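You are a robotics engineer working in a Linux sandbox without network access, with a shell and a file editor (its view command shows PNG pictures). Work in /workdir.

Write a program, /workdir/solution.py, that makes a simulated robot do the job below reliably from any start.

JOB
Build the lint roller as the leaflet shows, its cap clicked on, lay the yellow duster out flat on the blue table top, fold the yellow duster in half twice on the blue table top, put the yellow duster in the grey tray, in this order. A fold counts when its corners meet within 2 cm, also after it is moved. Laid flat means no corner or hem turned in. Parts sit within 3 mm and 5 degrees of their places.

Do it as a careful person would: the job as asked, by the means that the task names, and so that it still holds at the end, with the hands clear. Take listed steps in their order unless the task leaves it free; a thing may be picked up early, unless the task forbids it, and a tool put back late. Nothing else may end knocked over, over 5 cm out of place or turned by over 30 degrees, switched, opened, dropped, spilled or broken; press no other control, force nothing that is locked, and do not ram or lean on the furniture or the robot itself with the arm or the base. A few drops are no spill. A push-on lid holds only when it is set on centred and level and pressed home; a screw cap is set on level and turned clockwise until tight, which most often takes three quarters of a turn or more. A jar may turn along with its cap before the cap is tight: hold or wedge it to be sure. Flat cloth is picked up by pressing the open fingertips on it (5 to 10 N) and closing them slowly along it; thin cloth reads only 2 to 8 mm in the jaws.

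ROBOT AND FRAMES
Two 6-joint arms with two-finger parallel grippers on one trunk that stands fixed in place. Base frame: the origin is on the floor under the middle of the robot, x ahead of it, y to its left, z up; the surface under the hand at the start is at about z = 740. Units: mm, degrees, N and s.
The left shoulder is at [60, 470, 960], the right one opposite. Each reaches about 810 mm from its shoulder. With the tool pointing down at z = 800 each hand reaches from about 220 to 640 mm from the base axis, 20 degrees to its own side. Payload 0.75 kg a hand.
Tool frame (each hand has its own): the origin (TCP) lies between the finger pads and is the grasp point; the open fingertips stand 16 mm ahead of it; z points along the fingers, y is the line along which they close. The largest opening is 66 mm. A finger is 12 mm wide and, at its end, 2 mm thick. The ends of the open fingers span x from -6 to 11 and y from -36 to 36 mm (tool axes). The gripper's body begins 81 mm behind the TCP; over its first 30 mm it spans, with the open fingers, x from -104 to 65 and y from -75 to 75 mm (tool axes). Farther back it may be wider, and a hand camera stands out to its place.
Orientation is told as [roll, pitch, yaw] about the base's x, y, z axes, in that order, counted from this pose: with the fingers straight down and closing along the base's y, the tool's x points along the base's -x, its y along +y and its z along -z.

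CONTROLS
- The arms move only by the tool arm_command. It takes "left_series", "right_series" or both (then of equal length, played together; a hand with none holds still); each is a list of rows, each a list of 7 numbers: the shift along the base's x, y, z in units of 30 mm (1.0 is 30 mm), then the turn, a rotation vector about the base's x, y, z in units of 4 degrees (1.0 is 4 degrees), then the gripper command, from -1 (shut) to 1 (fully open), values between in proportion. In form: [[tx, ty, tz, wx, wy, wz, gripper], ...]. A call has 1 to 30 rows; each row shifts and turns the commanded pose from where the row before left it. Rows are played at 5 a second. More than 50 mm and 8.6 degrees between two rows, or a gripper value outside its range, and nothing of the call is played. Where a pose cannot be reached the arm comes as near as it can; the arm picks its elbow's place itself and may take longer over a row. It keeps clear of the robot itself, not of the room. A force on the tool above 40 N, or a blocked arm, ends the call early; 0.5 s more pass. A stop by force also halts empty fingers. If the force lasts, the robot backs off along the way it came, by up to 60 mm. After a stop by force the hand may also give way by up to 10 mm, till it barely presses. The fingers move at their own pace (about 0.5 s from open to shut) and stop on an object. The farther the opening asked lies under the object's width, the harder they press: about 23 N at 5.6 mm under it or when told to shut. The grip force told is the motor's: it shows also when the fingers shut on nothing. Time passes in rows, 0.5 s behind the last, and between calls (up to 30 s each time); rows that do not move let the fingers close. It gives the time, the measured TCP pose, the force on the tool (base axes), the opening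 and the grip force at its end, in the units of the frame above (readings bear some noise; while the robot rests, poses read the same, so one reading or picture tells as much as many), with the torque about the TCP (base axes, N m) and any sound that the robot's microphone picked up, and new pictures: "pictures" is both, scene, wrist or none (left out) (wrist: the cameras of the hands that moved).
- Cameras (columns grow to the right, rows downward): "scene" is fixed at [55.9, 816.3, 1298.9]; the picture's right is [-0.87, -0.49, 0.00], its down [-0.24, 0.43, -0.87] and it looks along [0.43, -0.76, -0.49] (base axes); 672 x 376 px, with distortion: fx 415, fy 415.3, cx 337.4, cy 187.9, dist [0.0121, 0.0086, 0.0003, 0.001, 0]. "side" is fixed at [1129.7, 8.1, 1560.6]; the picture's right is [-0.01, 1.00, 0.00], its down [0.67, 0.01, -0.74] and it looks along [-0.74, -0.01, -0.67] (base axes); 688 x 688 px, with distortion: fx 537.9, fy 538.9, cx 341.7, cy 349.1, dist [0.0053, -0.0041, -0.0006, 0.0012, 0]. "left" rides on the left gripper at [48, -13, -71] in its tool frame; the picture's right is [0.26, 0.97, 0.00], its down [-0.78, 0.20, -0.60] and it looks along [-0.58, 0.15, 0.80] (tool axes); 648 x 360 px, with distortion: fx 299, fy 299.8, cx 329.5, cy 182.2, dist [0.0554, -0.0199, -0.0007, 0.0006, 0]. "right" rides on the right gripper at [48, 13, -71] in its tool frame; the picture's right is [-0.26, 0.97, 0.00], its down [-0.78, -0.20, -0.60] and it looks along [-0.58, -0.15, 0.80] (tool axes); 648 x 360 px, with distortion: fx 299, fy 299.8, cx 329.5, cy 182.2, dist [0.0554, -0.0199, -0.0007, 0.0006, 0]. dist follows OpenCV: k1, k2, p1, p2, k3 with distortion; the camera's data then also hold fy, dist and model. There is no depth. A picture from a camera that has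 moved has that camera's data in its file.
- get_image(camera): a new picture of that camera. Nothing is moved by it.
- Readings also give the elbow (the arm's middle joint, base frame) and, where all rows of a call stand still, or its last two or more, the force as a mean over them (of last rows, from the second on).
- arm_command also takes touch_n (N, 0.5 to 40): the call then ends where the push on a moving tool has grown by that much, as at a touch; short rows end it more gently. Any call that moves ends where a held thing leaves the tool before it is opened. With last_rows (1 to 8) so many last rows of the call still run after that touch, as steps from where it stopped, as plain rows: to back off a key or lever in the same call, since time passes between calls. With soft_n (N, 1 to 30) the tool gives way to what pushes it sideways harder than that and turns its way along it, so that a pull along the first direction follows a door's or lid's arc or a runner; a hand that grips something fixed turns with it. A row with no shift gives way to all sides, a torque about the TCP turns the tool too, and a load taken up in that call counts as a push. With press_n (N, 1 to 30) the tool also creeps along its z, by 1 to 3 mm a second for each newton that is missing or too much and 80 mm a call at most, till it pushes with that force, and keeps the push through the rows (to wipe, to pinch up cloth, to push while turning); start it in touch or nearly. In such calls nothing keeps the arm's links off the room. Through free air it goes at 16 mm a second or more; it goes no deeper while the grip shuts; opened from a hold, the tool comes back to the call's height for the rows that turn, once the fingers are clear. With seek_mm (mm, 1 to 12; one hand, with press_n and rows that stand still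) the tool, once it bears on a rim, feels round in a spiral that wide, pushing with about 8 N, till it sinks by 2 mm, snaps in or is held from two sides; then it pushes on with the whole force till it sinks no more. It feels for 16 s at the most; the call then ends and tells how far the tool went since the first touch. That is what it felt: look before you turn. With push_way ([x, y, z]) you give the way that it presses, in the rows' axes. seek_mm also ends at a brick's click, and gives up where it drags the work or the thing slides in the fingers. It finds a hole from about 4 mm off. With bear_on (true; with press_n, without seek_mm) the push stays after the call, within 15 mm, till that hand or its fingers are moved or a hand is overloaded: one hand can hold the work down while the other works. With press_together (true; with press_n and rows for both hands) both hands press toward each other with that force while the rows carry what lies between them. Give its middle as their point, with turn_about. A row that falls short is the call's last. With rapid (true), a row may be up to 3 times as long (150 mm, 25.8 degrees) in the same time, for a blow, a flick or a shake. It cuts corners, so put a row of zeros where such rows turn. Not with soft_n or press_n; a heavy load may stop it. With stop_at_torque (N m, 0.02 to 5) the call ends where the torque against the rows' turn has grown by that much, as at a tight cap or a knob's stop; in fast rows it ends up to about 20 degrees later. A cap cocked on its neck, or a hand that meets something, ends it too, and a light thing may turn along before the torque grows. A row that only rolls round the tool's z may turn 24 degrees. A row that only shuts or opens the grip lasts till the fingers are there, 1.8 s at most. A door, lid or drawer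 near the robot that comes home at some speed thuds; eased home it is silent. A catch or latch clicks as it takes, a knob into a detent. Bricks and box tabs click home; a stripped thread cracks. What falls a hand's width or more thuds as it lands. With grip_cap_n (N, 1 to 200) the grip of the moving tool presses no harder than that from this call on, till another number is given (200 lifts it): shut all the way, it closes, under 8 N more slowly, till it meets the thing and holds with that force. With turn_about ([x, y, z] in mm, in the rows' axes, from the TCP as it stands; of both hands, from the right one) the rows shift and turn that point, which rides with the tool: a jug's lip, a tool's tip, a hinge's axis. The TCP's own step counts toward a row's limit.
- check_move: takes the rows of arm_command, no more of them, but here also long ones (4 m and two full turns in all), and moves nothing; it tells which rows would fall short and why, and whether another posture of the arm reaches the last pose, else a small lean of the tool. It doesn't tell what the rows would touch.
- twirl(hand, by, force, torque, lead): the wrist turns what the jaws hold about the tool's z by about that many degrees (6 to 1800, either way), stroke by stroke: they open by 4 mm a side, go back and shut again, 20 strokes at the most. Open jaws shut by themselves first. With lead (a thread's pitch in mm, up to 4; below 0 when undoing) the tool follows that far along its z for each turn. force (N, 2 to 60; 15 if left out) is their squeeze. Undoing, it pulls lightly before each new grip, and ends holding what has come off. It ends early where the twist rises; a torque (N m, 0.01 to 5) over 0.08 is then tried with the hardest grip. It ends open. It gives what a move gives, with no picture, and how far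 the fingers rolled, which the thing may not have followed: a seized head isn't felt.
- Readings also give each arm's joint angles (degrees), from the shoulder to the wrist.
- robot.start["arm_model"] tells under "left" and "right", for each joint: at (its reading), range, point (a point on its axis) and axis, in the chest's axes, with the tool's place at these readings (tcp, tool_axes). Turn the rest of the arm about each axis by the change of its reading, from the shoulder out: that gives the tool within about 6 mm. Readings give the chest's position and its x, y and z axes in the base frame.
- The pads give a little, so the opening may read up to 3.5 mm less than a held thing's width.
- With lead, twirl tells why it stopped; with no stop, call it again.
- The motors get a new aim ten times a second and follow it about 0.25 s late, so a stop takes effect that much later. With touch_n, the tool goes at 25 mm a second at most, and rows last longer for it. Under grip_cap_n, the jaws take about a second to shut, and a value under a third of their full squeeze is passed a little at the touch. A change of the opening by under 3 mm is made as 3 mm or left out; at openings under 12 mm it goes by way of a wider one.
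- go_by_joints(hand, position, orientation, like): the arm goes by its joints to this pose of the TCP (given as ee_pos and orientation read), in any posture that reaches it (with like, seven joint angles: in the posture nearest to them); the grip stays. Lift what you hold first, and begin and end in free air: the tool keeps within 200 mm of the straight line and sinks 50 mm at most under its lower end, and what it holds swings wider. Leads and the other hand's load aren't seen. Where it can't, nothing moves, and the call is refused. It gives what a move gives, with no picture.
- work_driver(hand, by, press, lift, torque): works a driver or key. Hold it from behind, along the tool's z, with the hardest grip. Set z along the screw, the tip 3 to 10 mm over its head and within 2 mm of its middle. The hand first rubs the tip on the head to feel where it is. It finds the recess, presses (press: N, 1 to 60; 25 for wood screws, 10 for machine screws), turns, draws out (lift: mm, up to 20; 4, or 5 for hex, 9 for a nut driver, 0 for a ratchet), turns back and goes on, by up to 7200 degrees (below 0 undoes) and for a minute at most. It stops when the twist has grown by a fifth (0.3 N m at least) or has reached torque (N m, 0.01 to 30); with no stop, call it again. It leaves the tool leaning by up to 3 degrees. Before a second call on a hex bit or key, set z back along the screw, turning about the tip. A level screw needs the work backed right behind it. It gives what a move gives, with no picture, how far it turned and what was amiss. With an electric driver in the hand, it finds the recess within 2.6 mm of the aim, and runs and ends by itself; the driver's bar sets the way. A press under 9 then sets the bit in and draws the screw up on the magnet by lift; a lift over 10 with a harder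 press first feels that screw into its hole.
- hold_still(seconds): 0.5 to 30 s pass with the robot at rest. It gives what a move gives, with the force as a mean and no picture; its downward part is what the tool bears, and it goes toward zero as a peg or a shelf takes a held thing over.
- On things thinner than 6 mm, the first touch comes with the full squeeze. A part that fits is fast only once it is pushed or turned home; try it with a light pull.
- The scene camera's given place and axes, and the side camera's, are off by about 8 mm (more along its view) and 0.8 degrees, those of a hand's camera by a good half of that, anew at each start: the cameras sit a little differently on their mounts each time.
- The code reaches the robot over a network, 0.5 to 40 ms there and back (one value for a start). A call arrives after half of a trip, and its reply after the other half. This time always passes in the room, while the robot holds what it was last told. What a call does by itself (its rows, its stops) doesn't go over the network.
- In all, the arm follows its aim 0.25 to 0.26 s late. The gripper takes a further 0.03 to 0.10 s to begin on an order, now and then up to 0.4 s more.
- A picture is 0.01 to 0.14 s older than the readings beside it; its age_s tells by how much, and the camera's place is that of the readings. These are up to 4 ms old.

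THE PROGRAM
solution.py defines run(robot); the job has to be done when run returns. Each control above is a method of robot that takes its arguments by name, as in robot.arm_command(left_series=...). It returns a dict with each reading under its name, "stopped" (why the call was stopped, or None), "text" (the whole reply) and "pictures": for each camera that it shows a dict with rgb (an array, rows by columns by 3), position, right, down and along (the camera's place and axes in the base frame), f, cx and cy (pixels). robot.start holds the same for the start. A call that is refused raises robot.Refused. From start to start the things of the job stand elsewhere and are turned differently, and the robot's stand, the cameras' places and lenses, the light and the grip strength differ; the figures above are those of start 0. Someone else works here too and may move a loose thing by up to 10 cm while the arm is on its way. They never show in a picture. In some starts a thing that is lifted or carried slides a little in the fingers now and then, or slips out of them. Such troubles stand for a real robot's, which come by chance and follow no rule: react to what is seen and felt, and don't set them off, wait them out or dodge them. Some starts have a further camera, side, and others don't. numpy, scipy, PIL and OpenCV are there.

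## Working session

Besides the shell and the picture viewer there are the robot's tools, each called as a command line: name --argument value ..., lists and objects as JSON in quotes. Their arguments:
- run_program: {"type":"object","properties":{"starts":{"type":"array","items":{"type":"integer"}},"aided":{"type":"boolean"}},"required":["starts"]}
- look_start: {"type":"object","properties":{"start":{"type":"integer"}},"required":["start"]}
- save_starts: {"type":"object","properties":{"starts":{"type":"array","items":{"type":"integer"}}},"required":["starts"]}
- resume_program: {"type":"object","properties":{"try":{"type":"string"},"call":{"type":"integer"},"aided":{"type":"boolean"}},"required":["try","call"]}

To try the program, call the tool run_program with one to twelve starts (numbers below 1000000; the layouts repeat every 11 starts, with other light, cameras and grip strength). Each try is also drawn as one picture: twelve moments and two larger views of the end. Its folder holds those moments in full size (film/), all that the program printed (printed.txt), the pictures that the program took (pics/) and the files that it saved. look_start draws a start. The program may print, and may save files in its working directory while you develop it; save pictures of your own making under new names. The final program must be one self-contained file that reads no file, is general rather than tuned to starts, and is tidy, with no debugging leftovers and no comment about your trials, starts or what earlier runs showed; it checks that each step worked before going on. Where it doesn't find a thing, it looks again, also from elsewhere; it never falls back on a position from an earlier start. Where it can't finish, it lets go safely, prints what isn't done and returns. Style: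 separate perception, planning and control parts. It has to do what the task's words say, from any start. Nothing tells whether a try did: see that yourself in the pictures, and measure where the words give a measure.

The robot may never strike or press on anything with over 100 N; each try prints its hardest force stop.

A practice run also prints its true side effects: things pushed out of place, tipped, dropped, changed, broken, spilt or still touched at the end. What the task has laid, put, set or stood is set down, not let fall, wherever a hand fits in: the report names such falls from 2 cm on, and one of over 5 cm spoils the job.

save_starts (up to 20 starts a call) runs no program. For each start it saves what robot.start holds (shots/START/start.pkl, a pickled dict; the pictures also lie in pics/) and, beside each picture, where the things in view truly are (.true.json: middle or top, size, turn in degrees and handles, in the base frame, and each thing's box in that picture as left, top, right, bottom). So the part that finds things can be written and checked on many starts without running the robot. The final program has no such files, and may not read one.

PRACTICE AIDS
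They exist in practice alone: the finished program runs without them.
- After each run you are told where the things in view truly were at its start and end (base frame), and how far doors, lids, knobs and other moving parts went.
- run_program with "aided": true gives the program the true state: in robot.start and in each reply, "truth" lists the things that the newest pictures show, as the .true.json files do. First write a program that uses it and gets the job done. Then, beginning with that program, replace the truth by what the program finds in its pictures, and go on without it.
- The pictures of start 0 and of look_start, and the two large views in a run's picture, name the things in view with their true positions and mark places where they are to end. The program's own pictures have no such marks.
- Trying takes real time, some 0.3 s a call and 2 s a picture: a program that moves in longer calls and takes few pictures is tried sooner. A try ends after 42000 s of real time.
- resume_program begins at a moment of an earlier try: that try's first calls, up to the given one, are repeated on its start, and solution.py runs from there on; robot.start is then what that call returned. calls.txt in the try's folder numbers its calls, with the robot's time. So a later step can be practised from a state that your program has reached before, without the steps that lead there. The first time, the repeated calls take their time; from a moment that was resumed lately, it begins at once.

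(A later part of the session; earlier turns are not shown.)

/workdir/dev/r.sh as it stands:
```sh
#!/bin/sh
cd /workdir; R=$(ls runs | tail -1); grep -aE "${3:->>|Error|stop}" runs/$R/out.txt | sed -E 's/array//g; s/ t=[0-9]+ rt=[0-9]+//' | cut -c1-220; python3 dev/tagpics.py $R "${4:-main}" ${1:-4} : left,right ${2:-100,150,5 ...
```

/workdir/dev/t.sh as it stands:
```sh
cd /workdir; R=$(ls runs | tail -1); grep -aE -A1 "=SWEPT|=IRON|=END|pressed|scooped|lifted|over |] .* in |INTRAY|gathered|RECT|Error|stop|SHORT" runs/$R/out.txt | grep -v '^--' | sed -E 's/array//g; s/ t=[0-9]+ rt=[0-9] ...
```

run_program --starts '[100,101,102,103,104,105,106,107,108,109,110,111]' --aided true

```text
start 100: the program ran to its end; ended at 1491 s after 1060 calls; force stops 0; side effects: none; picture: runs/122_start100/film.png
truly, at the start (base frame, mm): roller drum middle [360.0, 122.0, 784.0], turned -81.0 degrees; bearing ring middle [511.0, 365.0, 746.0], turned 53.0 degrees; fresh lint roll middle [301.0, 260.0, 790.0], turned 88.0 degrees; roller cover middle [377.0, 196.0, 802.0], turned 178.0 degrees; roller end cap middle [418.0, 327.0, 749.0], turned 86.0 degrees; yellow duster middle [536.0, -24.0, 763.0], its own corners [[595.0, 72.0, 746.0], [526.0, -4.0, 741.0], [431.0, -61.0, 741.0], [600.0, -45.0, 761.0]], 18% lying open; blue table top top [610.0, 5.0, 740.0], turned -90.0 degrees; tray top [440.0, -340.0, 744.0], turned -90.0 degrees; lint roller handle middle [540.0, 275.0, 849.0], turned -90.0 degrees; grey tray middle [440.0, -340.0, 755.0], turned -90.0 degrees
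truly, at the end (base frame, mm): roller cover middle [540.0, 274.0, 903.0], turned -94.0 degrees; yellow duster middle [382.0, -27.0, 752.0], its own corners [[336.0, 15.0, 741.0], [448.0, 82.0, 741.0], [425.0, -164.0, 754.0], [422.0, -163.0, 741.0]], 29% lying open; blue table top top [610.0, 5.0, 740.0], turned -90.0 degrees; tray top [440.0, -340.0, 744.0], turned -90.0 degrees; grey tray middle [440.0, -340.0, 755.0], turned -90.0 degrees; lint roller handle middle [540.0, 275.0, 849.0], turned -89.0 degrees

start 101: the program ran to its end; ended at 1532 s after 1129 calls; force stops 0; side effects: none; picture: runs/122_start101/film.png
truly, at the start (base frame, mm): roller drum middle [417.0, 47.0, 784.0], turned 107.0 degrees; bearing ring middle [592.0, 145.0, 746.0], turned -58.0 degrees; fresh lint roll middle [532.0, 341.0, 790.0], turned 6.0 degrees; roller cover middle [389.0, 171.0, 802.0], turned 59.0 degrees; roller end cap middle [491.0, 131.0, 749.0], turned -148.0 degrees; yellow duster middle [489.0, -119.0, 763.0], its own corners [[559.0, -13.0, 761.0], [481.0, -103.0, 741.0], [383.0, -135.0, 741.0], [559.0, -143.0, 760.0]], 20% lying open; blue table top top [610.0, -45.0, 740.0], turned -90.0 degrees; tray top [440.0, -390.0, 744.0], turned -90.0 degrees; lint roller handle middle [540.0, 225.0, 849.0], turned -90.0 degrees; grey tray middle [440.0, -390.0, 755.0], turned -90.0 degrees
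truly, at the end (base frame, mm): roller cover middle [539.0, 226.0, 903.0], turned 119.0 degrees; yellow duster middle [443.0, -381.0, 748.0], its own corners [[526.0, -474.0, 755.0], [517.0, -455.0, 748.0], [523.0, -452.0, 745.0], [526.0, -468.0, 763.0]], 27% lying open; blue table top top [610.0, -45.0, 740.0], turned -90.0 degrees; tray top [440.0, -390.0, 744.0], turned -90.0 degrees; grey tray middle [440.0, -390.0, 755.0], turned -90.0 degrees; lint roller handle middle [540.0, 225.0, 849.0], turned -89.0 degrees

start 102: the program ran to its end; ended at 1519 s after 1030 calls; force stops 0; side effects: none; picture: runs/122_start102/film.png
truly, at the start (base frame, mm): roller drum middle [322.0, 169.0, 784.0], turned -48.0 degrees; bearing ring middle [306.0, 338.0, 746.0], turned -147.0 degrees; fresh lint roll middle [402.0, 222.0, 790.0], turned 15.0 degrees; roller cover middle [610.0, 371.0, 802.0], turned -35.0 degrees; roller end cap middle [212.0, 192.0, 749.0], turned 137.0 degrees; yellow duster middle [517.0, -117.0, 762.0], its own corners [[605.0, -31.0, 768.0], [506.0, -91.0, 741.0], [398.0, -151.0, 741.0], [585.0, -128.0, 768.0]], 20% lying open; blue table top top [560.0, -45.0, 740.0], turned -90.0 degrees; tray top [390.0, -390.0, 744.0], turned -90.0 degrees; lint roller handle middle [490.0, 225.0, 849.0], turned -90.0 degrees; grey tray middle [390.0, -390.0, 755.0], turned -90.0 degrees
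truly, at the end (base frame, mm): roller cover middle [489.0, 224.0, 903.0], turned -4.0 degrees; yellow duster middle [370.0, -51.0, 752.0], its own corners [[393.0, -248.0, 761.0], [374.0, -45.0, 741.0], [365.0, 160.0, 751.0], [387.0, -52.0, 741.0]], 27% lying open; blue table top top [560.0, -45.0, 740.0], turned -90.0 degrees; tray top [390.0, -390.0, 744.0], turned -90.0 degrees; grey tray middle [390.0, -390.0, 755.0], turned -90.0 degrees; lint roller handle middle [490.0, 225.0, 849.0], turned -89.0 degrees

start 103: the program ran to its end; ended at 1735 s after 1165 calls; force stops 0; side effects: none; picture: runs/122_start103/film.png
truly, at the start (base frame, mm): roller drum middle [251.0, 101.0, 784.0], turned -35.0 degrees; bearing ring middle [523.0, 111.0, 746.0], turned -113.0 degrees; fresh lint roll middle [421.0, 366.0, 790.0], turned -69.0 degrees; roller cover middle [262.0, 370.0, 802.0], turned 33.0 degrees; roller end cap middle [434.0, 210.0, 749.0], turned 3.0 degrees; yellow duster middle [494.0, -39.0, 763.0], its own corners [[543.0, 60.0, 745.0], [477.0, -35.0, 741.0], [392.0, -89.0, 742.0], [566.0, -65.0, 742.0]], 18% lying open; blue table top top [560.0, 5.0, 740.0], turned -90.0 degrees; tray top [390.0, -340.0, 744.0], turned -90.0 degrees; lint roller handle middle [490.0, 275.0, 849.0], turned -90.0 degrees; grey tray middle [390.0, -340.0, 755.0], turned -90.0 degrees
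truly, at the end (base frame, mm): roller cover middle [490.0, 275.0, 903.0], turned 137.0 degrees; yellow duster middle [369.0, -4.0, 748.0], its own corners [[360.0, 167.0, 741.0], [352.0, -180.0, 751.0], [380.0, -175.0, 741.0], [368.0, 170.0, 741.0]], 23% lying open; blue table top top [560.0, 5.0, 740.0], turned -90.0 degrees; tray top [390.0, -340.0, 744.0], turned -90.0 degrees; grey tray middle [390.0, -340.0, 755.0], turned -90.0 degrees; lint roller handle middle [490.0, 275.0, 849.0], turned -91.0 degrees

start 104: the program ran to its end; ended at 1413 s after 935 calls; force stops 0; side effects: none; picture: runs/122_start104/film.png
truly, at the start (base frame, mm): roller drum middle [413.0, 390.0, 784.0], turned 163.0 degrees; bearing ring middle [302.0, 156.0, 746.0], turned 130.0 degrees; fresh lint roll middle [336.0, 308.0, 790.0], turned -88.0 degrees; roller cover middle [456.0, 469.0, 802.0], turned -41.0 degrees; roller end cap middle [225.0, 356.0, 749.0], turned 158.0 degrees; yellow duster middle [383.0, -14.0, 761.0], its own corners [[452.0, 73.0, 748.0], [373.0, -22.0, 741.0], [281.0, -45.0, 742.0], [448.0, -35.0, 749.0]], 18% lying open; blue table top top [510.0, 5.0, 740.0], turned -90.0 degrees; tray top [340.0, -340.0, 744.0], turned -90.0 degrees; lint roller handle middle [440.0, 275.0, 849.0], turned -90.0 degrees; leaflet middle [637.0, 366.0, 873.0], turned -99.0 degrees; grey tray middle [340.0, -340.0, 755.0], turned -90.0 degrees
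truly, at the end (base frame, mm): roller cover middle [440.0, 273.0, 903.0], turned 15.0 degrees; yellow duster middle [353.0, -85.0, 756.0], its own corners [[370.0, 99.0, 747.0], [342.0, -26.0, 744.0], [364.0, -149.0, 743.0], [362.0, -75.0, 741.0]], 21% lying open; blue table top top [510.0, 5.0, 740.0], turned -90.0 degrees; tray top [340.0, -341.0, 744.0], turned -90.0 degrees; lint roller handle middle [440.0, 275.0, 849.0], turned -89.0 degrees; grey tray middle [340.0, -341.0, 755.0], turned -90.0 degrees; leaflet middle [637.0, 366.0, 873.0], turned -99.0 degrees

start 105: the program ran to its end; ended at 1513 s after 1027 calls; force stops 0; side effects: none; picture: runs/122_start105/film.png
truly, at the start (base frame, mm): roller drum middle [305.0, 225.0, 784.0], turned -10.0 degrees; bearing ring middle [315.0, 154.0, 746.0], turned 12.0 degrees; fresh lint roll middle [294.0, 307.0, 790.0], turned 143.0 degrees; roller cover middle [383.0, 344.0, 802.0], turned 117.0 degrees; roller end cap middle [458.0, 109.0, 749.0], turned -11.0 degrees; yellow duster middle [422.0, -101.0, 760.0], its own corners [[473.0, -1.0, 754.0], [415.0, -100.0, 741.0], [336.0, -178.0, 741.0], [451.0, -89.0, 790.0]], 18% lying open; blue table top top [510.0, -45.0, 740.0], turned -90.0 degrees; tray top [340.0, -390.0, 744.0], turned -90.0 degrees; lint roller handle middle [440.0, 225.0, 849.0], turned -90.0 degrees; grey tray middle [340.0, -390.0, 755.0], turned -90.0 degrees
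truly, at the end (base frame, mm): roller cover middle [438.0, 223.0, 903.0], turned 64.0 degrees; yellow duster middle [336.0, -102.0, 752.0], its own corners [[400.0, 59.0, 741.0], [383.0, -214.0, 763.0], [322.0, -151.0, 741.0], [361.0, -182.0, 766.0]], 26% lying open; blue table top top [510.0, -45.0, 740.0], turned -90.0 degrees; tray top [340.0, -390.0, 744.0], turned -90.0 degrees; grey tray middle [340.0, -390.0, 755.0], turned -90.0 degrees; lint roller handle middle [439.0, 225.0, 849.0], turned -91.0 degrees

start 106: the program ran to its end; ended at 2125 s after 1466 calls; force stops 0; side effects: none; picture: runs/122_start106/film.png
truly, at the start (base frame, mm): roller drum middle [394.0, 209.0, 784.0], turned 146.0 degrees; bearing ring middle [357.0, 27.0, 746.0], turned -159.0 degrees; fresh lint roll middle [316.0, 329.0, 790.0], turned -138.0 degrees; roller cover middle [491.0, 236.0, 802.0], turned -123.0 degrees; roller end cap middle [293.0, 104.0, 749.0], turned -70.0 degrees; yellow duster middle [516.0, -216.0, 761.0], its own corners [[553.0, -104.0, 762.0], [509.0, -210.0, 741.0], [432.0, -316.0, 741.0], [584.0, -200.0, 750.0]], 18% lying open; blue table top top [560.0, -145.0, 740.0], turned -90.0 degrees; tray top [390.0, -490.0, 744.0], turned -90.0 degrees; lint roller handle middle [490.0, 125.0, 849.0], turned -90.0 degrees; grey tray middle [390.0, -490.0, 755.0], turned -90.0 degrees
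truly, at the end (base frame, mm): roller cover middle [490.0, 126.0, 903.0], turned -94.0 degrees; yellow duster middle [398.0, -484.0, 749.0], its own corners [[487.0, -568.0, 750.0], [478.0, -558.0, 745.0], [477.0, -564.0, 750.0], [473.0, -566.0, 745.0]], 26% lying open; blue table top top [560.0, -145.0, 740.0], turned -90.0 degrees; tray top [390.0, -490.0, 744.0], turned -90.0 degrees; grey tray middle [390.0, -490.0, 755.0], turned -90.0 degrees; model drawer unit middle [330.0, 730.0, 769.0], turned -90.0 degrees

start 107: the program ran to its end; ended at 1673 s after 1158 calls; force stops 0; side effects: none; picture: runs/122_start107/film.png
truly, at the start (base frame, mm): roller drum middle [483.0, 105.0, 784.0], turned 107.0 degrees; bearing ring middle [421.0, 382.0, 746.0], turned 118.0 degrees; fresh lint roll middle [259.0, 358.0, 790.0], turned 22.0 degrees; roller cover middle [397.0, 261.0, 802.0], turned -131.0 degrees; roller end cap middle [393.0, 124.0, 749.0], turned -100.0 degrees; yellow duster middle [448.0, -138.0, 758.0], its own corners [[474.0, -24.0, 763.0], [438.0, -124.0, 741.0], [386.0, -263.0, 741.0], [515.0, -126.0, 773.0]], 18% lying open; blue table top top [560.0, -95.0, 740.0], turned -90.0 degrees; tray top [390.0, -440.0, 744.0], turned -90.0 degrees; lint roller handle middle [490.0, 175.0, 849.0], turned -90.0 degrees
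truly, at the end (base frame, mm): roller cover middle [490.0, 174.0, 903.0], turned -75.0 degrees; yellow duster middle [353.0, -101.0, 757.0], its own corners [[371.0, -196.0, 784.0], [400.0, -79.0, 758.0], [460.0, -75.0, 741.0], [288.0, -57.0, 758.0]], 26% lying open; blue table top top [560.0, -95.0, 740.0], turned -90.0 degrees; tray top [390.0, -440.0, 744.0], turned -90.0 degrees; grey tray middle [390.0, -440.0, 755.0], turned -90.0 degrees; lint roller handle middle [490.0, 175.0, 849.0], turned -90.0 degrees; model drawer unit middle [330.0, 780.0, 769.0], turned -90.0 degrees

start 108: the program ran to its end; ended at 1987 s after 1339 calls; force stops 0; side effects: none; picture: runs/122_start108/film.png
truly, at the start (base frame, mm): roller drum middle [344.0, 177.0, 784.0], turned -156.0 degrees; bearing ring middle [303.0, 370.0, 746.0], turned -155.0 degrees; fresh lint roll middle [278.0, -59.0, 790.0], turned -131.0 degrees; roller cover middle [270.0, 251.0, 802.0], turned 89.0 degrees; roller end cap middle [424.0, 366.0, 749.0], turned 128.0 degrees; yellow duster middle [507.0, -85.0, 758.0], its own corners [[542.0, 35.0, 759.0], [503.0, -64.0, 741.0], [428.0, -197.0, 741.0], [565.0, -73.0, 797.0]], 20% lying open; blue table top top [560.0, -95.0, 740.0], turned -90.0 degrees; tray top [390.0, -440.0, 744.0], turned -90.0 degrees; lint roller handle middle [490.0, 175.0, 849.0], turned -90.0 degrees; leaflet middle [710.0, 187.0, 873.0], turned -89.0 degrees; grey tray middle [390.0, -440.0, 755.0], turned -90.0 degrees
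truly, at the end (base frame, mm): roller cover middle [491.0, 174.0, 903.0], turned 176.0 degrees; yellow duster middle [400.0, -434.0, 748.0], its own corners [[484.0, -520.0, 745.0], [483.0, -521.0, 758.0], [485.0, -515.0, 762.0], [467.0, -505.0, 745.0]], 26% lying open; blue table top top [560.0, -95.0, 740.0], turned -90.0 degrees; tray top [390.0, -440.0, 744.0], turned -90.0 degrees; grey tray middle [390.0, -440.0, 755.0], turned -90.0 degrees; lint roller handle middle [490.0, 175.0, 849.0], turned -94.0 degrees

start 109: the program ran to its end; ended at 485 s after 350 calls; force stops 0; side effects: none; picture: runs/122_start109/film.png
truly, at the start (base frame, mm): roller drum middle [400.0, 141.0, 784.0], turned -29.0 degrees; bearing ring middle [391.0, 42.0, 746.0], turned 112.0 degrees; fresh lint roll middle [481.0, 116.0, 790.0], turned 69.0 degrees; roller cover middle [302.0, 302.0, 802.0], turned -10.0 degrees; roller end cap middle [328.0, 136.0, 749.0], turned -124.0 degrees; yellow duster middle [462.0, -98.0, 761.0], its own corners [[515.0, 9.0, 756.0], [451.0, -92.0, 741.0], [358.0, -149.0, 741.0], [531.0, -105.0, 769.0]], 19% lying open; blue table top top [560.0, -45.0, 740.0], turned -90.0 degrees; tray top [390.0, -390.0, 744.0], turned -90.0 degrees; lint roller handle middle [490.0, 225.0, 849.0], turned -90.0 degrees; leaflet middle [692.0, 302.0, 873.0], turned -102.0 degrees; grey tray middle [390.0, -390.0, 755.0], turned -90.0 degrees
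truly, at the end (base frame, mm): roller drum middle [490.0, 225.0, 897.0], turned -17.0 degrees; bearing ring middle [490.0, 225.0, 847.0], turned 103.0 degrees; fresh lint roll middle [491.0, 224.0, 891.0], turned 39.0 degrees; roller cover middle [455.0, 141.0, 768.0], turned 37.0 degrees; roller end cap middle [490.0, 225.0, 951.0], turned -79.0 degrees; yellow duster middle [462.0, -98.0, 761.0], its own corners [[515.0, 9.0, 756.0], [451.0, -92.0, 741.0], [358.0, -149.0, 741.0], [531.0, -105.0, 769.0]], 19% lying open; blue table top top [560.0, -45.0, 740.0], turned -90.0 degrees; tray top [390.0, -390.0, 744.0], turned -90.0 degrees; grey tray middle [390.0, -390.0, 755.0], turned -90.0 degrees; lint roller handle middle [490.0, 225.0, 849.0], turned -91.0 degrees

start 110: the program ran to its end; ended at 1467 s after 968 calls; force stops 0; side effects: none; picture: runs/122_start110/film.png
truly, at the start (base frame, mm): roller drum middle [359.0, 143.0, 784.0], turned 127.0 degrees; bearing ring middle [235.0, 122.0, 746.0], turned 3.0 degrees; fresh lint roll middle [333.0, 284.0, 790.0], turned -126.0 degrees; roller cover middle [460.0, 396.0, 802.0], turned -13.0 degrees; roller end cap middle [259.0, 361.0, 749.0], turned 2.0 degrees; yellow duster middle [444.0, -84.0, 762.0], its own corners [[485.0, 10.0, 771.0], [437.0, -81.0, 741.0], [375.0, -159.0, 743.0], [514.0, -83.0, 759.0]], 18% lying open; blue table top top [560.0, -45.0, 740.0], turned -90.0 degrees; tray top [390.0, -390.0, 744.0], turned -90.0 degrees; lint roller handle middle [490.0, 225.0, 849.0], turned -90.0 degrees
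truly, at the end (base frame, mm): roller cover middle [489.0, 225.0, 903.0], turned 32.0 degrees; yellow duster middle [366.0, -51.0, 752.0], its own corners [[392.0, -227.0, 741.0], [380.0, 23.0, 753.0], [377.0, 134.0, 741.0], [394.0, -118.0, 741.0]], 29% lying open; blue table top top [560.0, -45.0, 740.0], turned -90.0 degrees; tray top [390.0, -390.0, 744.0], turned -90.0 degrees; grey tray middle [390.0, -390.0, 755.0], turned -90.0 degrees; lint roller handle middle [490.0, 225.0, 849.0], turned -90.0 degrees

start 111: the program ran to its end; ended at 353 s after 243 calls; force stops 0; side effects: none; picture: runs/122_start111/film.png
truly, at the start (base frame, mm): roller drum middle [360.0, 122.0, 784.0], turned -81.0 degrees; bearing ring middle [511.0, 365.0, 746.0], turned 53.0 degrees; fresh lint roll middle [301.0, 260.0, 790.0], turned 88.0 degrees; roller cover middle [377.0, 196.0, 802.0], turned 178.0 degrees; roller end cap middle [418.0, 327.0, 749.0], turned 86.0 degrees; yellow duster middle [536.0, -24.0, 763.0], its own corners [[595.0, 72.0, 746.0], [526.0, -4.0, 741.0], [431.0, -61.0, 741.0], [600.0, -45.0, 761.0]], 18% lying open; blue table top top [610.0, 5.0, 740.0], turned -90.0 degrees; tray top [440.0, -340.0, 744.0], turned -90.0 degrees; lint roller handle middle [540.0, 275.0, 849.0], turned -90.0 degrees; grey tray middle [440.0, -340.0, 755.0], turned -90.0 degrees
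truly, at the end (base frame, mm): roller drum middle [540.0, 275.0, 897.0], turned -103.0 degrees; bearing ring middle [541.0, 275.0, 847.0], turned 99.0 degrees; fresh lint roll middle [268.0, 154.0, 763.0], turned 69.0 degrees; roller cover middle [377.0, 196.0, 802.0], turned 178.0 degrees; roller end cap middle [412.0, 333.0, 749.0], turned 66.0 degrees; yellow duster middle [536.0, -24.0, 763.0], its own corners [[595.0, 72.0, 746.0], [526.0, -4.0, 741.0], [431.0, -61.0, 741.0], [600.0, -45.0, 761.0]], 18% lying open; blue table top top [610.0, 5.0, 740.0], turned -90.0 degrees; tray top [440.0, -340.0, 744.0], turned -90.0 degrees; grey tray middle [440.0, -340.0, 755.0], turned -90.0 degrees; lint roller handle middle [540.0, 275.0, 849.0], turned -91.0 degrees
```

```bash
cd /workdir && python3 dev/seq.py '122_*'
```

```text
122_start100 t372 t269 H347 r30 l33 F(350 354 350 351|6|4) r32 l33 ml-0.6 mr0.0 =S G3,19 =I G3,13 =I G3,11 =I G4,11 
    =FOLD1@905/2589 G4,11 r25 l21 ml-8.6 mr-0.5 ml-4.9 mr2.8 =S G19,26 =I G17,20 =I G17,20 =I G16,18 
    =FOLD2@1167/3749 G16,18 =w3.6 G25,33 =S G39,50 =I G37,49 =I G35,50 <the duster doesn't lie as it should.>
    t349 t261 <if time.time()-SPY[0].t0>LIMIT: raise Failure('dev time limit')>
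    <<run_path>.Failure: dev time limit> |  t=1472 rt=5031
122_start101 t370 t296 H347 r27 l30 F(318 360 323 349|9|5) H348 t337 H344 r23 l26 F(355 357 346 356|6|6) r24 l25 ml17.7 mr-0.7 ml-3.6 mr1.8 =S G1,14 =I G2,10 =I G3,9 =I G3,9 
    =FOLD1@1162/3168 G3,9 r26 l25 ml1.9 mr1.0 =S G23,27 =I G11,12 =I G11,13 =I G12,14 
    =FOLD2@1402/4099 G12,14 =w3.9 G13,15 =S G18,21 =I G21,22 =I G21,22 
    =END@1527/4572 G21,22 |  t=1530 rt=4575
122_start102 t344 t245 H244 <the duster's hem doesn't lie open.>
    t370 t249 H283 <the duster's hem doesn't lie open.>
    t370 t253 H292 <the duster's hem doesn't lie open.>
    t370 t253 H305 <the duster's hem doesn't lie open.>
    t318 t370 <if time.time()-SPY[0].t0>LIMIT: raise Failure('dev time limit')>
    <<run_path>.Failure: dev time limit> |  t=1500 rt=4833
122_start103 t373 t268 H338 r29 l29 F(319 357 322 343|14|8) H344 t330 H347 r27 l21 F(351 357 325 342|8|5) H338 t325 H348 r30 l30 F(352 358 340 349|5|7) H348 t329 H349 r26 l30 F(354 353 339 351|10|9) H342 t333 H354 r30 l29 F(322 354 328 354|8|19) H348 t339 H351 r23 l30 F(343 355 328 352|11|14) H340 t333 <if time.time()-SPY[0].t0>LIMIT: raise Failure('dev time limit')>
    <<run_path>.Failure: dev time limit> |  t=1715 rt=5235
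122_start104 t348 t194 H246 <the duster's hem doesn't lie open.>
    t334 t232 H312 <the duster's hem doesn't lie open.>
    t219 t215 H298 <the duster's hem doesn't lie open.>
    t370 t291 H253 <the duster's hem doesn't lie open.>
    t271 t311 <if time.time()-SPY[0].t0>LIMIT: raise Failure('dev time limit')>
    <<run_path>.Failure: dev time limit> |  t=1393 rt=4860
122_start105 t375 t269 H333 t321 H345 r26 l- F(350 353 350 348|12|12) H354 <a tip of the duster can't be pinched.>
    t360 t299 H274 <the duster's hem doesn't lie open.>
    t371 t251 H281 <the duster's hem doesn't lie open.>
    t363 t248 <if time.time()-SPY[0].t0>LIMIT: raise Failure('dev time limit')>
    <<run_path>.Failure: dev time limit> |  t=1494 rt=4831
122_start106 t333 t292 H316 t331 H283 <the duster's hem doesn't lie open.>
    t344 t267 H276 <the duster's hem doesn't lie open.>
    t331 t229 H260 <the duster's hem doesn't lie open.>
    t376 t304 H335 t315 H348 r29 l30 F(347 357 352 352|10|6) r32 l31 ml-9.9 mr3.0 ml5.4 mr0.8 ml1.7 mr15.8 ml-2.0 mr? =S G10,27 =I G2,19 =I G4,18 =I G5,22 
    =FOLD1@1732/5753 G5,22 r- l12 ml12.3 mr1.3 ml-1.6 mr-5.7 =S G17,21 =I G19,20 =I G20,20 =I G20,21 
    =FOLD2@1996/6609 G20,21 =w4.0 G11,15 =S G12,14 =I G14,15 =I G13,14 
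    =END@2120/7032 G13,14 |  t=2122 rt=7034
122_start107 t369 t270 H350 r31 l30 F(334 358 357 351|19|12) H356 t334 H353 r29 l27 F(358 357 350 353|6|4) r28 l29 ml-1.1 mr-3.9 =S G7,13 =I G6,6 =I G6,6 =I G6,7 
    =FOLD1@1074/3137 G6,7 r38 l33 ml-2.1 mr-7.9 ml-0.5 mr-2.1 =S G14,19 =I G,9,15 =I G10,15 =I G10,14 
    =FOLD2@1336/4200 G10,14 =w3.2 G33,39 =S G23,28 =I G25,32 =I G26,33 <the duster doesn't lie as it should.>
    t176 t238 <if time.time()-SPY[0].t0>LIMIT: raise Failure('dev time limit')>
    <<run_path>.Failure: dev time limit> |  t=1653 rt=5562
122_start108 t351 t291 H255 <the duster's hem doesn't lie open.>
    t357 t224 H292 <the duster's hem doesn't lie open.>
    t369 t286 H348 r29 l30 F(325 345 331 360|8|8) H348 t338 H345 r23 l38 F(347 359 348 348|10|6) r28 l28 ml-2.3 mr-0.5 =S G4,9 =I G4,9 =I G4,6 =I G4,6 
    =FOLD1@1616/4857 G4,6 r32 l31 ml-4.4 mr-2.4 =S G23,27 =I G,9,14 =I G,8,12 =I G,8,12 
    =FOLD2@1855/5642 G,8,12 =w4.3 G5,6,6 =S G21,21 =I G21,22 =I G23,23 
    =END@1982/6069 G23,23 |  t=1984 rt=6072
122_start109 <raise Failure("can't find the " + " and the ".join(sorted(missing)) + " standing on the table")>
    <<run_path>.Failure: can't find the cover standing on the table> |  t=416 rt=614
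122_start110 t369 t306 H276 <the duster's hem doesn't lie open.>
    t364 t225 H288 <the duster's hem doesn't lie open.>
    t372 t219 H262 <the duster's hem doesn't lie open.>
    t370 t263 H313 <the duster's hem doesn't lie open.>
    t344 t286 <if time.time()-SPY[0].t0>LIMIT: raise Failure('dev time limit')>
    <<run_path>.Failure: dev time limit> |  t=1446 rt=5056
122_start111 <raise Failure("can't find the " + " and the ".join(sorted(missing)) + " standing on the table")>
    <<run_path>.Failure: can't find the roll standing on the table> |  t=298 rt=449
```

```bash
cd /workdir; for s in 109 111; do echo == $s; grep -av "^Traceback\|^  File" runs/122_start$s/out.txt | sed -E 's/array//g; s/ rt=[0-9]+//' | cut -c1-190 | tail -22; done; cat src/h_roller.py | grep -v '#D$'
```

```text
== 109
[302] t=380   guide handle 0.8 96 [ 3.9 -2.5 -0.6 -0.  -0.4]
[302] t=380   guide handle 0.82 100 [ 0.6 -0.  -0.1 -0.  -0.1]
[302] t=380 across 0.77 115 [-0.2  0.   1.1  0.1 -0.1 -0. ]
[302] t=380 SEATED cap [ -0.2   0.  202.9] 201.8
[303] t=384 checkpoint cap
{'cap': ([490.0, 225.0, 951.0], 0), 'stand': ([490.0, 225.0, 849.0], 0)}
[305] t=388 grasp cover 24 -106 [   9.    20.8  136.    58.1   46.  -147.1]
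[307] t=396 sight cover 0.97 173 [ 1.5 -0.7 -0. ]
[315] t=405 width 53.8 10.0 [-0.6  0.3 -0.1]
[315] t=405 placing 29 0
  [317] arrive/travel/play stop: stopped in row 16 (left hand): the held thing left the tool; the commanded pose is now the measured one | sound: None
Trying again: the cover has slipped out of the fingers.
[321] t=415 stand 0.9 86 [ 1.1 -0.2  0.1 -0.  -0.1]
[322] t=416   guide handle 0.0 0 [ 1.1 -0.2  0.1 -0.  -0.1]
[322] t=416   guide handle 0.0 0 [ 1.1 -0.2  0.1 -0.  -0.1]
[322] t=416   guide roll 0.0 0 [ 1.1 -0.2  0.1 -0.  -0.1]
[322] t=416 across 0.0 0 [0. 0. 0. 0. 0. 0.]
[322] t=416 SEATED cover None 101.2
    find_again(rig, PARTS[index:])
    ~~~~~~~~~~^^^^^^^^^^^^^^^^^^^^
    raise Failure("can't find the " + " and the ".join(sorted(missing)) + " standing on the table")
<run_path>.Failure: can't find the cover standing on the table
== 111
[180] t=252   guide handle 0.87 118 [ 6.8 -2.1  0.5  0.4  1.2]
[180] t=252   guide handle 0.79 120 [-1.8  0.8 -0.   0.2  0.5]
[180] t=252   guide drum 0.74 127 [1.2 0.1 0.2 0.  0.1]
[180] t=252 across 0.04 89 [-0.9  0.   0.7 -0.  -0.   0. ]
[189] t=260   guide handle 0.86 107 [ 2.5  0.5 -0.6 -0.  -0.4]
[189] t=260   guide handle 0.86 108 [ 0.5  0.1 -0.1 -0.  -0.2]
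[189] t=260   guide drum 0.81 127 [ 0.5 -0.2  0.7 -0.  -0. ]
[189] t=260 across 0.11 79 [-1.1  0.   0.1 -0.   0.3  0. ]
[201] t=269 lined [  3.6   0.4 223.8] [  3.8   0.7 219.4] [  4.4  -0.5 215.9] [  3.2   0.7 213. ] [  3.   -1.3 212.6] [  3.7  -0.5 212. ] [  4.1  -0.6 209.5] [  4.1  -0.2 207.7] [  4.4  -0.1
  [211] enter/descend/step/shift/move/move_all/play stop: stopped in row 1 (left hand): the held thing left the tool; the commanded pose is now the measured one | sound: None
Trying again: the roll has slipped out of the fingers.
[214] t=282 stand 0.9 18 [ 0.4  0.4  0.1 -0.   0. ]
[215] t=283   guide handle 0.95 112 [ 4.2  0.8 -1.   0.  -0.1]
[215] t=283   guide handle 0.95 113 [ 0.2  0.2 -0.1  0.  -0. ]
[215] t=283   guide drum 0.0 0 [ 0.2  0.2 -0.1  0.  -0. ]
[215] t=283 across 0.29 177 [-2.4 -0.1  0.9 -0.2  1.6  0. ]
[215] t=283 SEATED roll None 101.2
[222] t=298 found cap [407.6 334.3 740. ] 2 [413.  328.6 740. ]
    find_again(rig, PARTS[index:])
    ~~~~~~~~~~^^^^^^^^^^^^^^^^^^^^
    raise Failure("can't find the " + " and the ".join(sorted(missing)) + " standing on the table")
<run_path>.Failure: can't find the roll standing on the table


# ======================================================================================
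# The job: the lint roller
# ======================================================================================

BUILDER, WATCHER = "left", "right"


def find_again(rig, names):
    """Look round until each of the loose parts is seen at its known place or found elsewhere."""
    bodies, views, missing = rig.scene.bodies, [], set(names)
    for pose in PART_VIEWS[BUILDER][4:] + PART_VIEWS[BUILDER][:4] + SECOND_VIEWS:
        views += tour(rig, BUILDER, [pose])
        missing -= {name for name in missing if name in bodies and still_there(bodies, views[-1], name)}
        for name in sorted(missing) if len(views) >= 3 else ():
            pairs = find_parts(views, name, *PARTS_AREA)
            if len(pairs) >= 2:
                bodies[name] = Body(name, upright(np.median([face_centre(fit.body) for _, fit in pairs], 0)))
                missing.remove(name)
        if not missing:
            return
    raise Failure("can't find the " + " and the ".join(sorted(missing)) + " standing on the table")


def reach_for(rig, name):
    """Bring the open fingers before a part, as seen from there. Returns the pose that holds it."""
    scene = rig.scene
    for _ in range(5):
        rating, grasp = plan_grasp(scene, rig.arms[BUILDER], scene.bodies[name])
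        if rating < -3:
            raise Failure(f"there is no room to take the {name}")
        rig.travel(BUILDER, backed_off(grasp), opening=OPEN)
        body = sight(scene.bodies, rig.look(BUILDER), name)
        if body is None:
            find_again(rig, [name])
            continue
        moved = body.pose.p - scene.bodies[name].pose.p
        scene.bodies[name] = body
        if norm(moved) < 7:
            return grasp.shifted(moved)
    raise Failure(f"the {name} doesn't stay in view")


def pick(rig, name, grasp):
    """Move the open fingers forward round an upright part and close them. Returns whether they hold it."""
    hold = HOLDS[name]
    for left in (45, 25, 12, 5, 0):
        rig.move(BUILDER, backed_off(grasp, left), pace=15, rest=0)
    rig.settle(BUILDER, grasp, 1.5, 4)
    rig.grip([BUILDER], min(hold.width + 12, OPEN), 1, grip_cap_n=hold.squeeze)
    rig.grip([BUILDER], hold.width - 8, 5, gradually=True)
    rig.grip([BUILDER], SHUT)
    if abs(rig.width(BUILDER) - hold.width) > 5:
        let_go(rig)
        return False
    tool = rig.pose(BUILDER)
    in_hand = tool.inverse() @ Pose(rig.scene.bodies.pop(name).pose.p, rot([0, 0, heading(tool.R[:, 1]) - 90]))
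    rig.held[BUILDER] = Body(name, in_hand.shifted([0, -in_hand.to_world(hold.height * UP)[1], 0]))
    return True


def let_go(rig):
    rig.grip([BUILDER], min(rig.width(BUILDER) + 18, OPEN), 3, gradually=True, grip_cap_n=200)
    rig.held[BUILDER] = None
    rig.move(BUILDER, backed_off(rig.pose(BUILDER)), pace=15, opening=OPEN)


def check_stand(scene, view, trust, carried=()):
    """Bring the handle's pose up to date; it has a little play in its holder."""
    handle = Body("handle", scene.bodies["stand"].pose)
    spread = trust * np.array([1, 1, 0.6, 0.15, 0.15, 1])
    fit = fit_body(view, handle, spread, 6, [*others_than(scene.bodies, "stand"), *carried], pivot=150)
    if fit.quality > 0.6 and len(fit.match.points) >= 40:
        shift = fit.body.pose.to_world(200 * UP) - handle.pose.to_world(200 * UP)
        for name, body in scene.bodies.items():
            if norm((body.pose.p - handle.pose.p)[:2]) < 10:
                scene.bodies[name] = Body(name, body.pose.shifted(shift))


class Fitting:
    """Lowers the held part along the stand's axis onto its seat, while the other hand's camera watches."""

    # Where to aim, along and across the fingers, when the part doesn't go in at once.
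    AIMS = [(0, 0), (0, 0), (0, 1.5), (0, -1.5), (1.5, 0), (-1.5, 0), (0, 3), (0, -3), (0, 0)]

    def __init__(self, rig):
        self.rig, self.scene = rig, rig.scene
        self.name = rig.held[BUILDER].name
        self.seat, self.hold = SEATS[self.name], HOLDS[self.name]
        _, self.azimuth = plan_placing(self.scene, rig.arms[BUILDER], rig.held[BUILDER])
        self.origin = self.part().pose
        self.level = rot([0, 0, self.azimuth])
        self.aim = np.zeros(3)
        self.lag = 0.0

    def holds(self):
        return self.rig.held[BUILDER] is not None and abs(self.rig.width(BUILDER) - self.hold.width) < 6

    def part(self):
        if not self.holds():
            raise Setback(f"the {self.name} has slipped out of the fingers")
        return Body(self.name, self.rig.pose(BUILDER) @ self.rig.held[BUILDER].pose)

    def foot(self):
        """Where the part's foot is on the stand: along the fingers, across them and up."""
        return (self.part().pose.p - self.scene.bodies["stand"].pose.p) @ self.level

    def goal(self, height, tilt=0.0):
        place = on_stand(self.scene, height).shifted(self.level @ self.aim)
        return carrying(self.rig.held[BUILDER], Pose(place.p, rot(tilt * self.level[:, 1])), self.azimuth)

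    def note_part(self, pose):
        self.rig.held[BUILDER] = Body(self.name, self.rig.pose(BUILDER).inverse() @ pose)

    def look_along(self, trust):
        """See the part and the stand by the hand's own camera, which tells best what lies across the fingers."""
        view = self.rig.look(BUILDER)
        fit = fit_held(view, self.part(), (0.4, 1.5, 0.6, 2, 1, 1), others_than(self.scene.bodies))
        if fit.quality > 0.5:
            self.note_part(fit.body.pose)
        if trust:
            check_stand(self.scene, view, trust, [self.part()])

    def look_across(self, held=True):
        """See by the other hand's camera how the part stands to its guide. Returns the part's foot, or None."""
        view, bodies = self.rig.look(WATCHER), self.scene.bodies
        view.mask_fingers(self.rig.pose(BUILDER), self.rig.width(BUILDER))
        part = self.part() if held else bodies[self.name]
        others = {name: body for name, body in bodies.items() if name != "stand"} | {self.name: part}
        handle = Body("handle", bodies["stand"].pose)
        for guide, spread, reach in ((handle, 4, 12), (handle, 1.5, 4), (others.get(self.seat.guide), 1, 4)):
            if guide is not None:
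                top = height_of(guide.name)
                fit = fit_body(view, guide, spread * np.array([1, 1, 0.6, 0.2, 0.2, 1]), reach,
                               others_than(others, guide.name), pivot=top - 30)
                if fit.quality > 0.55:
                    view.camera = view.camera.shifted(guide.pose.to_world(top * UP) - fit.body.pose.to_world(top * UP))
        fit = fit_held(view, part, (2, 0.3, 2, 0.3, 2, 1), others_than(others, self.name), height_of(self.name) > 50)
        if fit.quality < 0.7 or len(fit.match.points) < 20:
            return None
        if held:
            self.note_part(fit.body.pose)
        return (fit.body.pose.p - handle.pose.p) @ self.level

    def step(self, down, gain):
        """Go down a little, and take back a share of the error to the side."""
        before = self.foot()
        x, y, _ = before - self.aim
        self.rig.shift(BUILDER, self.level @ [-gain * x, -gain * y, -down], pace=6, rest=0)
        self.lag = max(0.0, self.lag + down - 1.1 * (before - self.foot())[2])

    def descend(self, height, stride, patience):
        """Go down to a height. Returns False where the command gets ahead of the part by patience."""
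        while self.foot()[2] > height:
            if self.lag > patience:
                return False
            self.step(np.clip(self.foot()[2] - height - 4, 2, stride), 0.3)
        return True

    def ease(self, rise=0.0):
        self.rig.shift(BUILDER, max(self.lag + rise, 0) * UP, pace=8, rest=0)
        self.lag = 0.0

    def arrive(self):
        """Come to the stand by way of a place from which it shows beside the part."""
        self.rig.shift(BUILDER, 25 * UP, pace=8, rest=0)
        aside = 0 if self.name in ("ring", "cap") else 70
        lookouts = [self.goal(self.seat.clear + HOVER).shifted(self.level @ [-100, y, 0]) for y in (aside, -aside)]
        self.rig.travel(BUILDER, max(lookouts, key=lambda pose: min(self.rig.arms[BUILDER].leeway(pose), 0)))
        self.look_along(1.5)
        self.rig.move(BUILDER, self.goal(self.seat.clear + HOVER + 8), pace=20)
        self.rig.travel(WATCHER, plan_watching(self.scene, self.rig.arms[WATCHER], self.azimuth))

    def sink_to(self, height):
        """Come down to a height in free air, and close in on the aim."""
        for _ in range(14):
            gap = self.foot()[2] - height
            if gap < 1 and norm((self.foot() - self.aim)[:2]) < 0.6:
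                break
            self.step(np.clip(0.5 * gap, 0, 5), 0.7)
        self.lag = 0.0

    def line_up(self):
        """Look at the part above the stand from both sides, then bring it just over its guide."""
        for height in (HOVER + 8, HOVER):
            self.rig.move(BUILDER, self.goal(self.seat.clear + height), pace=8, rest=0)
        self.look_along(0.8)
        self.look_across()
        for height in (HOVER - 5, HOVER - 10):
            self.rig.move(BUILDER, self.goal(self.seat.clear + height, self.seat.tilt), pace=8, rest=0)
        self.sink_to(self.seat.entry + 10)
        self.look_across()
        self.sink_to(self.seat.entry + (1.2 if self.seat.tilt else 3))

    def hook(self):
        """Draw a tilted sleeve's low rim against its guide, and set the sleeve upright about that rim."""
        self.aim[0] -= 5.5
        self.sink_to(self.seat.entry + 1.2)
        for share in (0.75, 0.5, 0.25, 0):
            self.rig.move(BUILDER, self.goal(self.seat.entry - 3 + 4 * share, share * self.seat.tilt), rest=0)

    def enter(self):
        """Bring the part onto its guide."""
        for along, across in self.AIMS:
            self.aim = np.array([along + (3.5 if self.seat.tilt else 0), across, 0.0])
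            self.line_up()
            if self.seat.tilt:
                self.hook()
            if self.descend(self.seat.entry - (6 if self.seat.guide == "handle" else 12), 2, 9):
                self.aim = np.zeros(3)
                self.look_along(0)
                self.look_across()
                if self.foot()[2] < self.seat.entry - 3 and norm(self.foot()[:2]) < 5:
                    return
            self.ease(4)
            self.rig.shift(BUILDER, (self.seat.clear + HOVER - self.foot()[2]) * UP, pace=8)
        raise Setback(f"the {self.name} doesn't go onto the handle")

    def click(self):
        """Press the cap down until it is heard to click."""
        self.rig.heard.clear()
        while self.lag < 55 and self.rig.force(BUILDER)[2] < 33:
            self.step(3, 0.7)
            if any(word in sound for sound in self.rig.heard for word in ("snap", "click")):
                return True
        return False

    def push_home(self):
        """Bring the part from its guide's top to its seat."""
        for _ in range(6):
            if self.name != "cap":
                self.descend(self.seat.home - 4, 12, 7)
            clicked = self.name == "cap" and self.click()
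            self.ease(-4)
            if clicked:
                return
            self.look_along(0)
            self.look_across()
            if self.name != "cap" and self.foot()[2] < self.seat.home + 2.5:
                return
            self.rig.move(BUILDER, self.goal(self.foot()[2] + 4), pace=4)
        raise Setback(f"the {self.name} doesn't go home")

    def leave(self):
        """Let go, and look whether the part is on the stand. Returns its height over its seat, or None."""
        let_go(self.rig)
        seated = Body(self.name, Pose(self.scene.bodies["stand"].pose.p + self.seat.home * UP, self.level))
        self.scene.bodies[self.name] = seated
        check_stand(self.scene, self.rig.look(BUILDER), 1.5)
        foot = self.look_across(held=False)
        return None if foot is None else foot[2] - self.seat.home

    def take_again(self, gap):
        """Take hold of the part, which has stayed a gap above its seat, and bring it home."""
        body = self.scene.bodies[self.name] = Body(self.name, self.scene.bodies[self.name].pose.shifted(gap * UP))
        if pick(self.rig, self.name, holding(body, self.azimuth, self.hold.leans[0])):
            self.push_home()

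    def put_back(self):
        """Draw the part off the stand and set it down where it stood."""
        rig = self.rig
        rig.shift(BUILDER, max(self.seat.clear + HOVER - self.foot()[2], 0) * UP, pace=8)
        rig.travel(WATCHER, PARKED[WATCHER])
        goal = carrying(rig.held[BUILDER], self.origin, heading(self.origin.R[:, 0]))
        rig.travel(BUILDER, goal.shifted(40 * UP))
        for rise in (20, 8, 3, 0, -1):
            rig.move(BUILDER, goal.shifted(rise * UP), pace=5, rest=0)
        let_go(rig)
        self.scene.bodies[self.name] = Body(self.name, upright(self.origin.p))

    def run(self):
        """Returns whether the part is on its seat; in any case the hand has let go of it."""
        try:
            self.arrive()
            self.enter()
            self.push_home()
            gap = self.leave()
            if gap is not None and gap > 3:
                self.take_again(gap)
                self.leave()
            return True
        except Setback as setback:
            print(f"Trying again: {setback}.")
        if self.holds():
            self.put_back()
            return False
        gap = self.leave()
        if gap is None:
            del self.scene.bodies[self.name]
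        elif gap > 2:
            self.take_again(gap)
            self.leave()
        return gap is not None


def build_roller(rig):
    for index, name in enumerate(PARTS):
        for attempt in range(4):
            if index or attempt or not all(part in rig.scene.bodies for part in PARTS):
                find_again(rig, PARTS[index:])
            seated = pick(rig, name, reach_for(rig, name)) and Fitting(rig).run()
            rig.travel(WATCHER, PARKED[WATCHER])
            if seated:
                break
        else:
            raise Failure(f"the {name} can't be put on the handle")
    park(rig)
```

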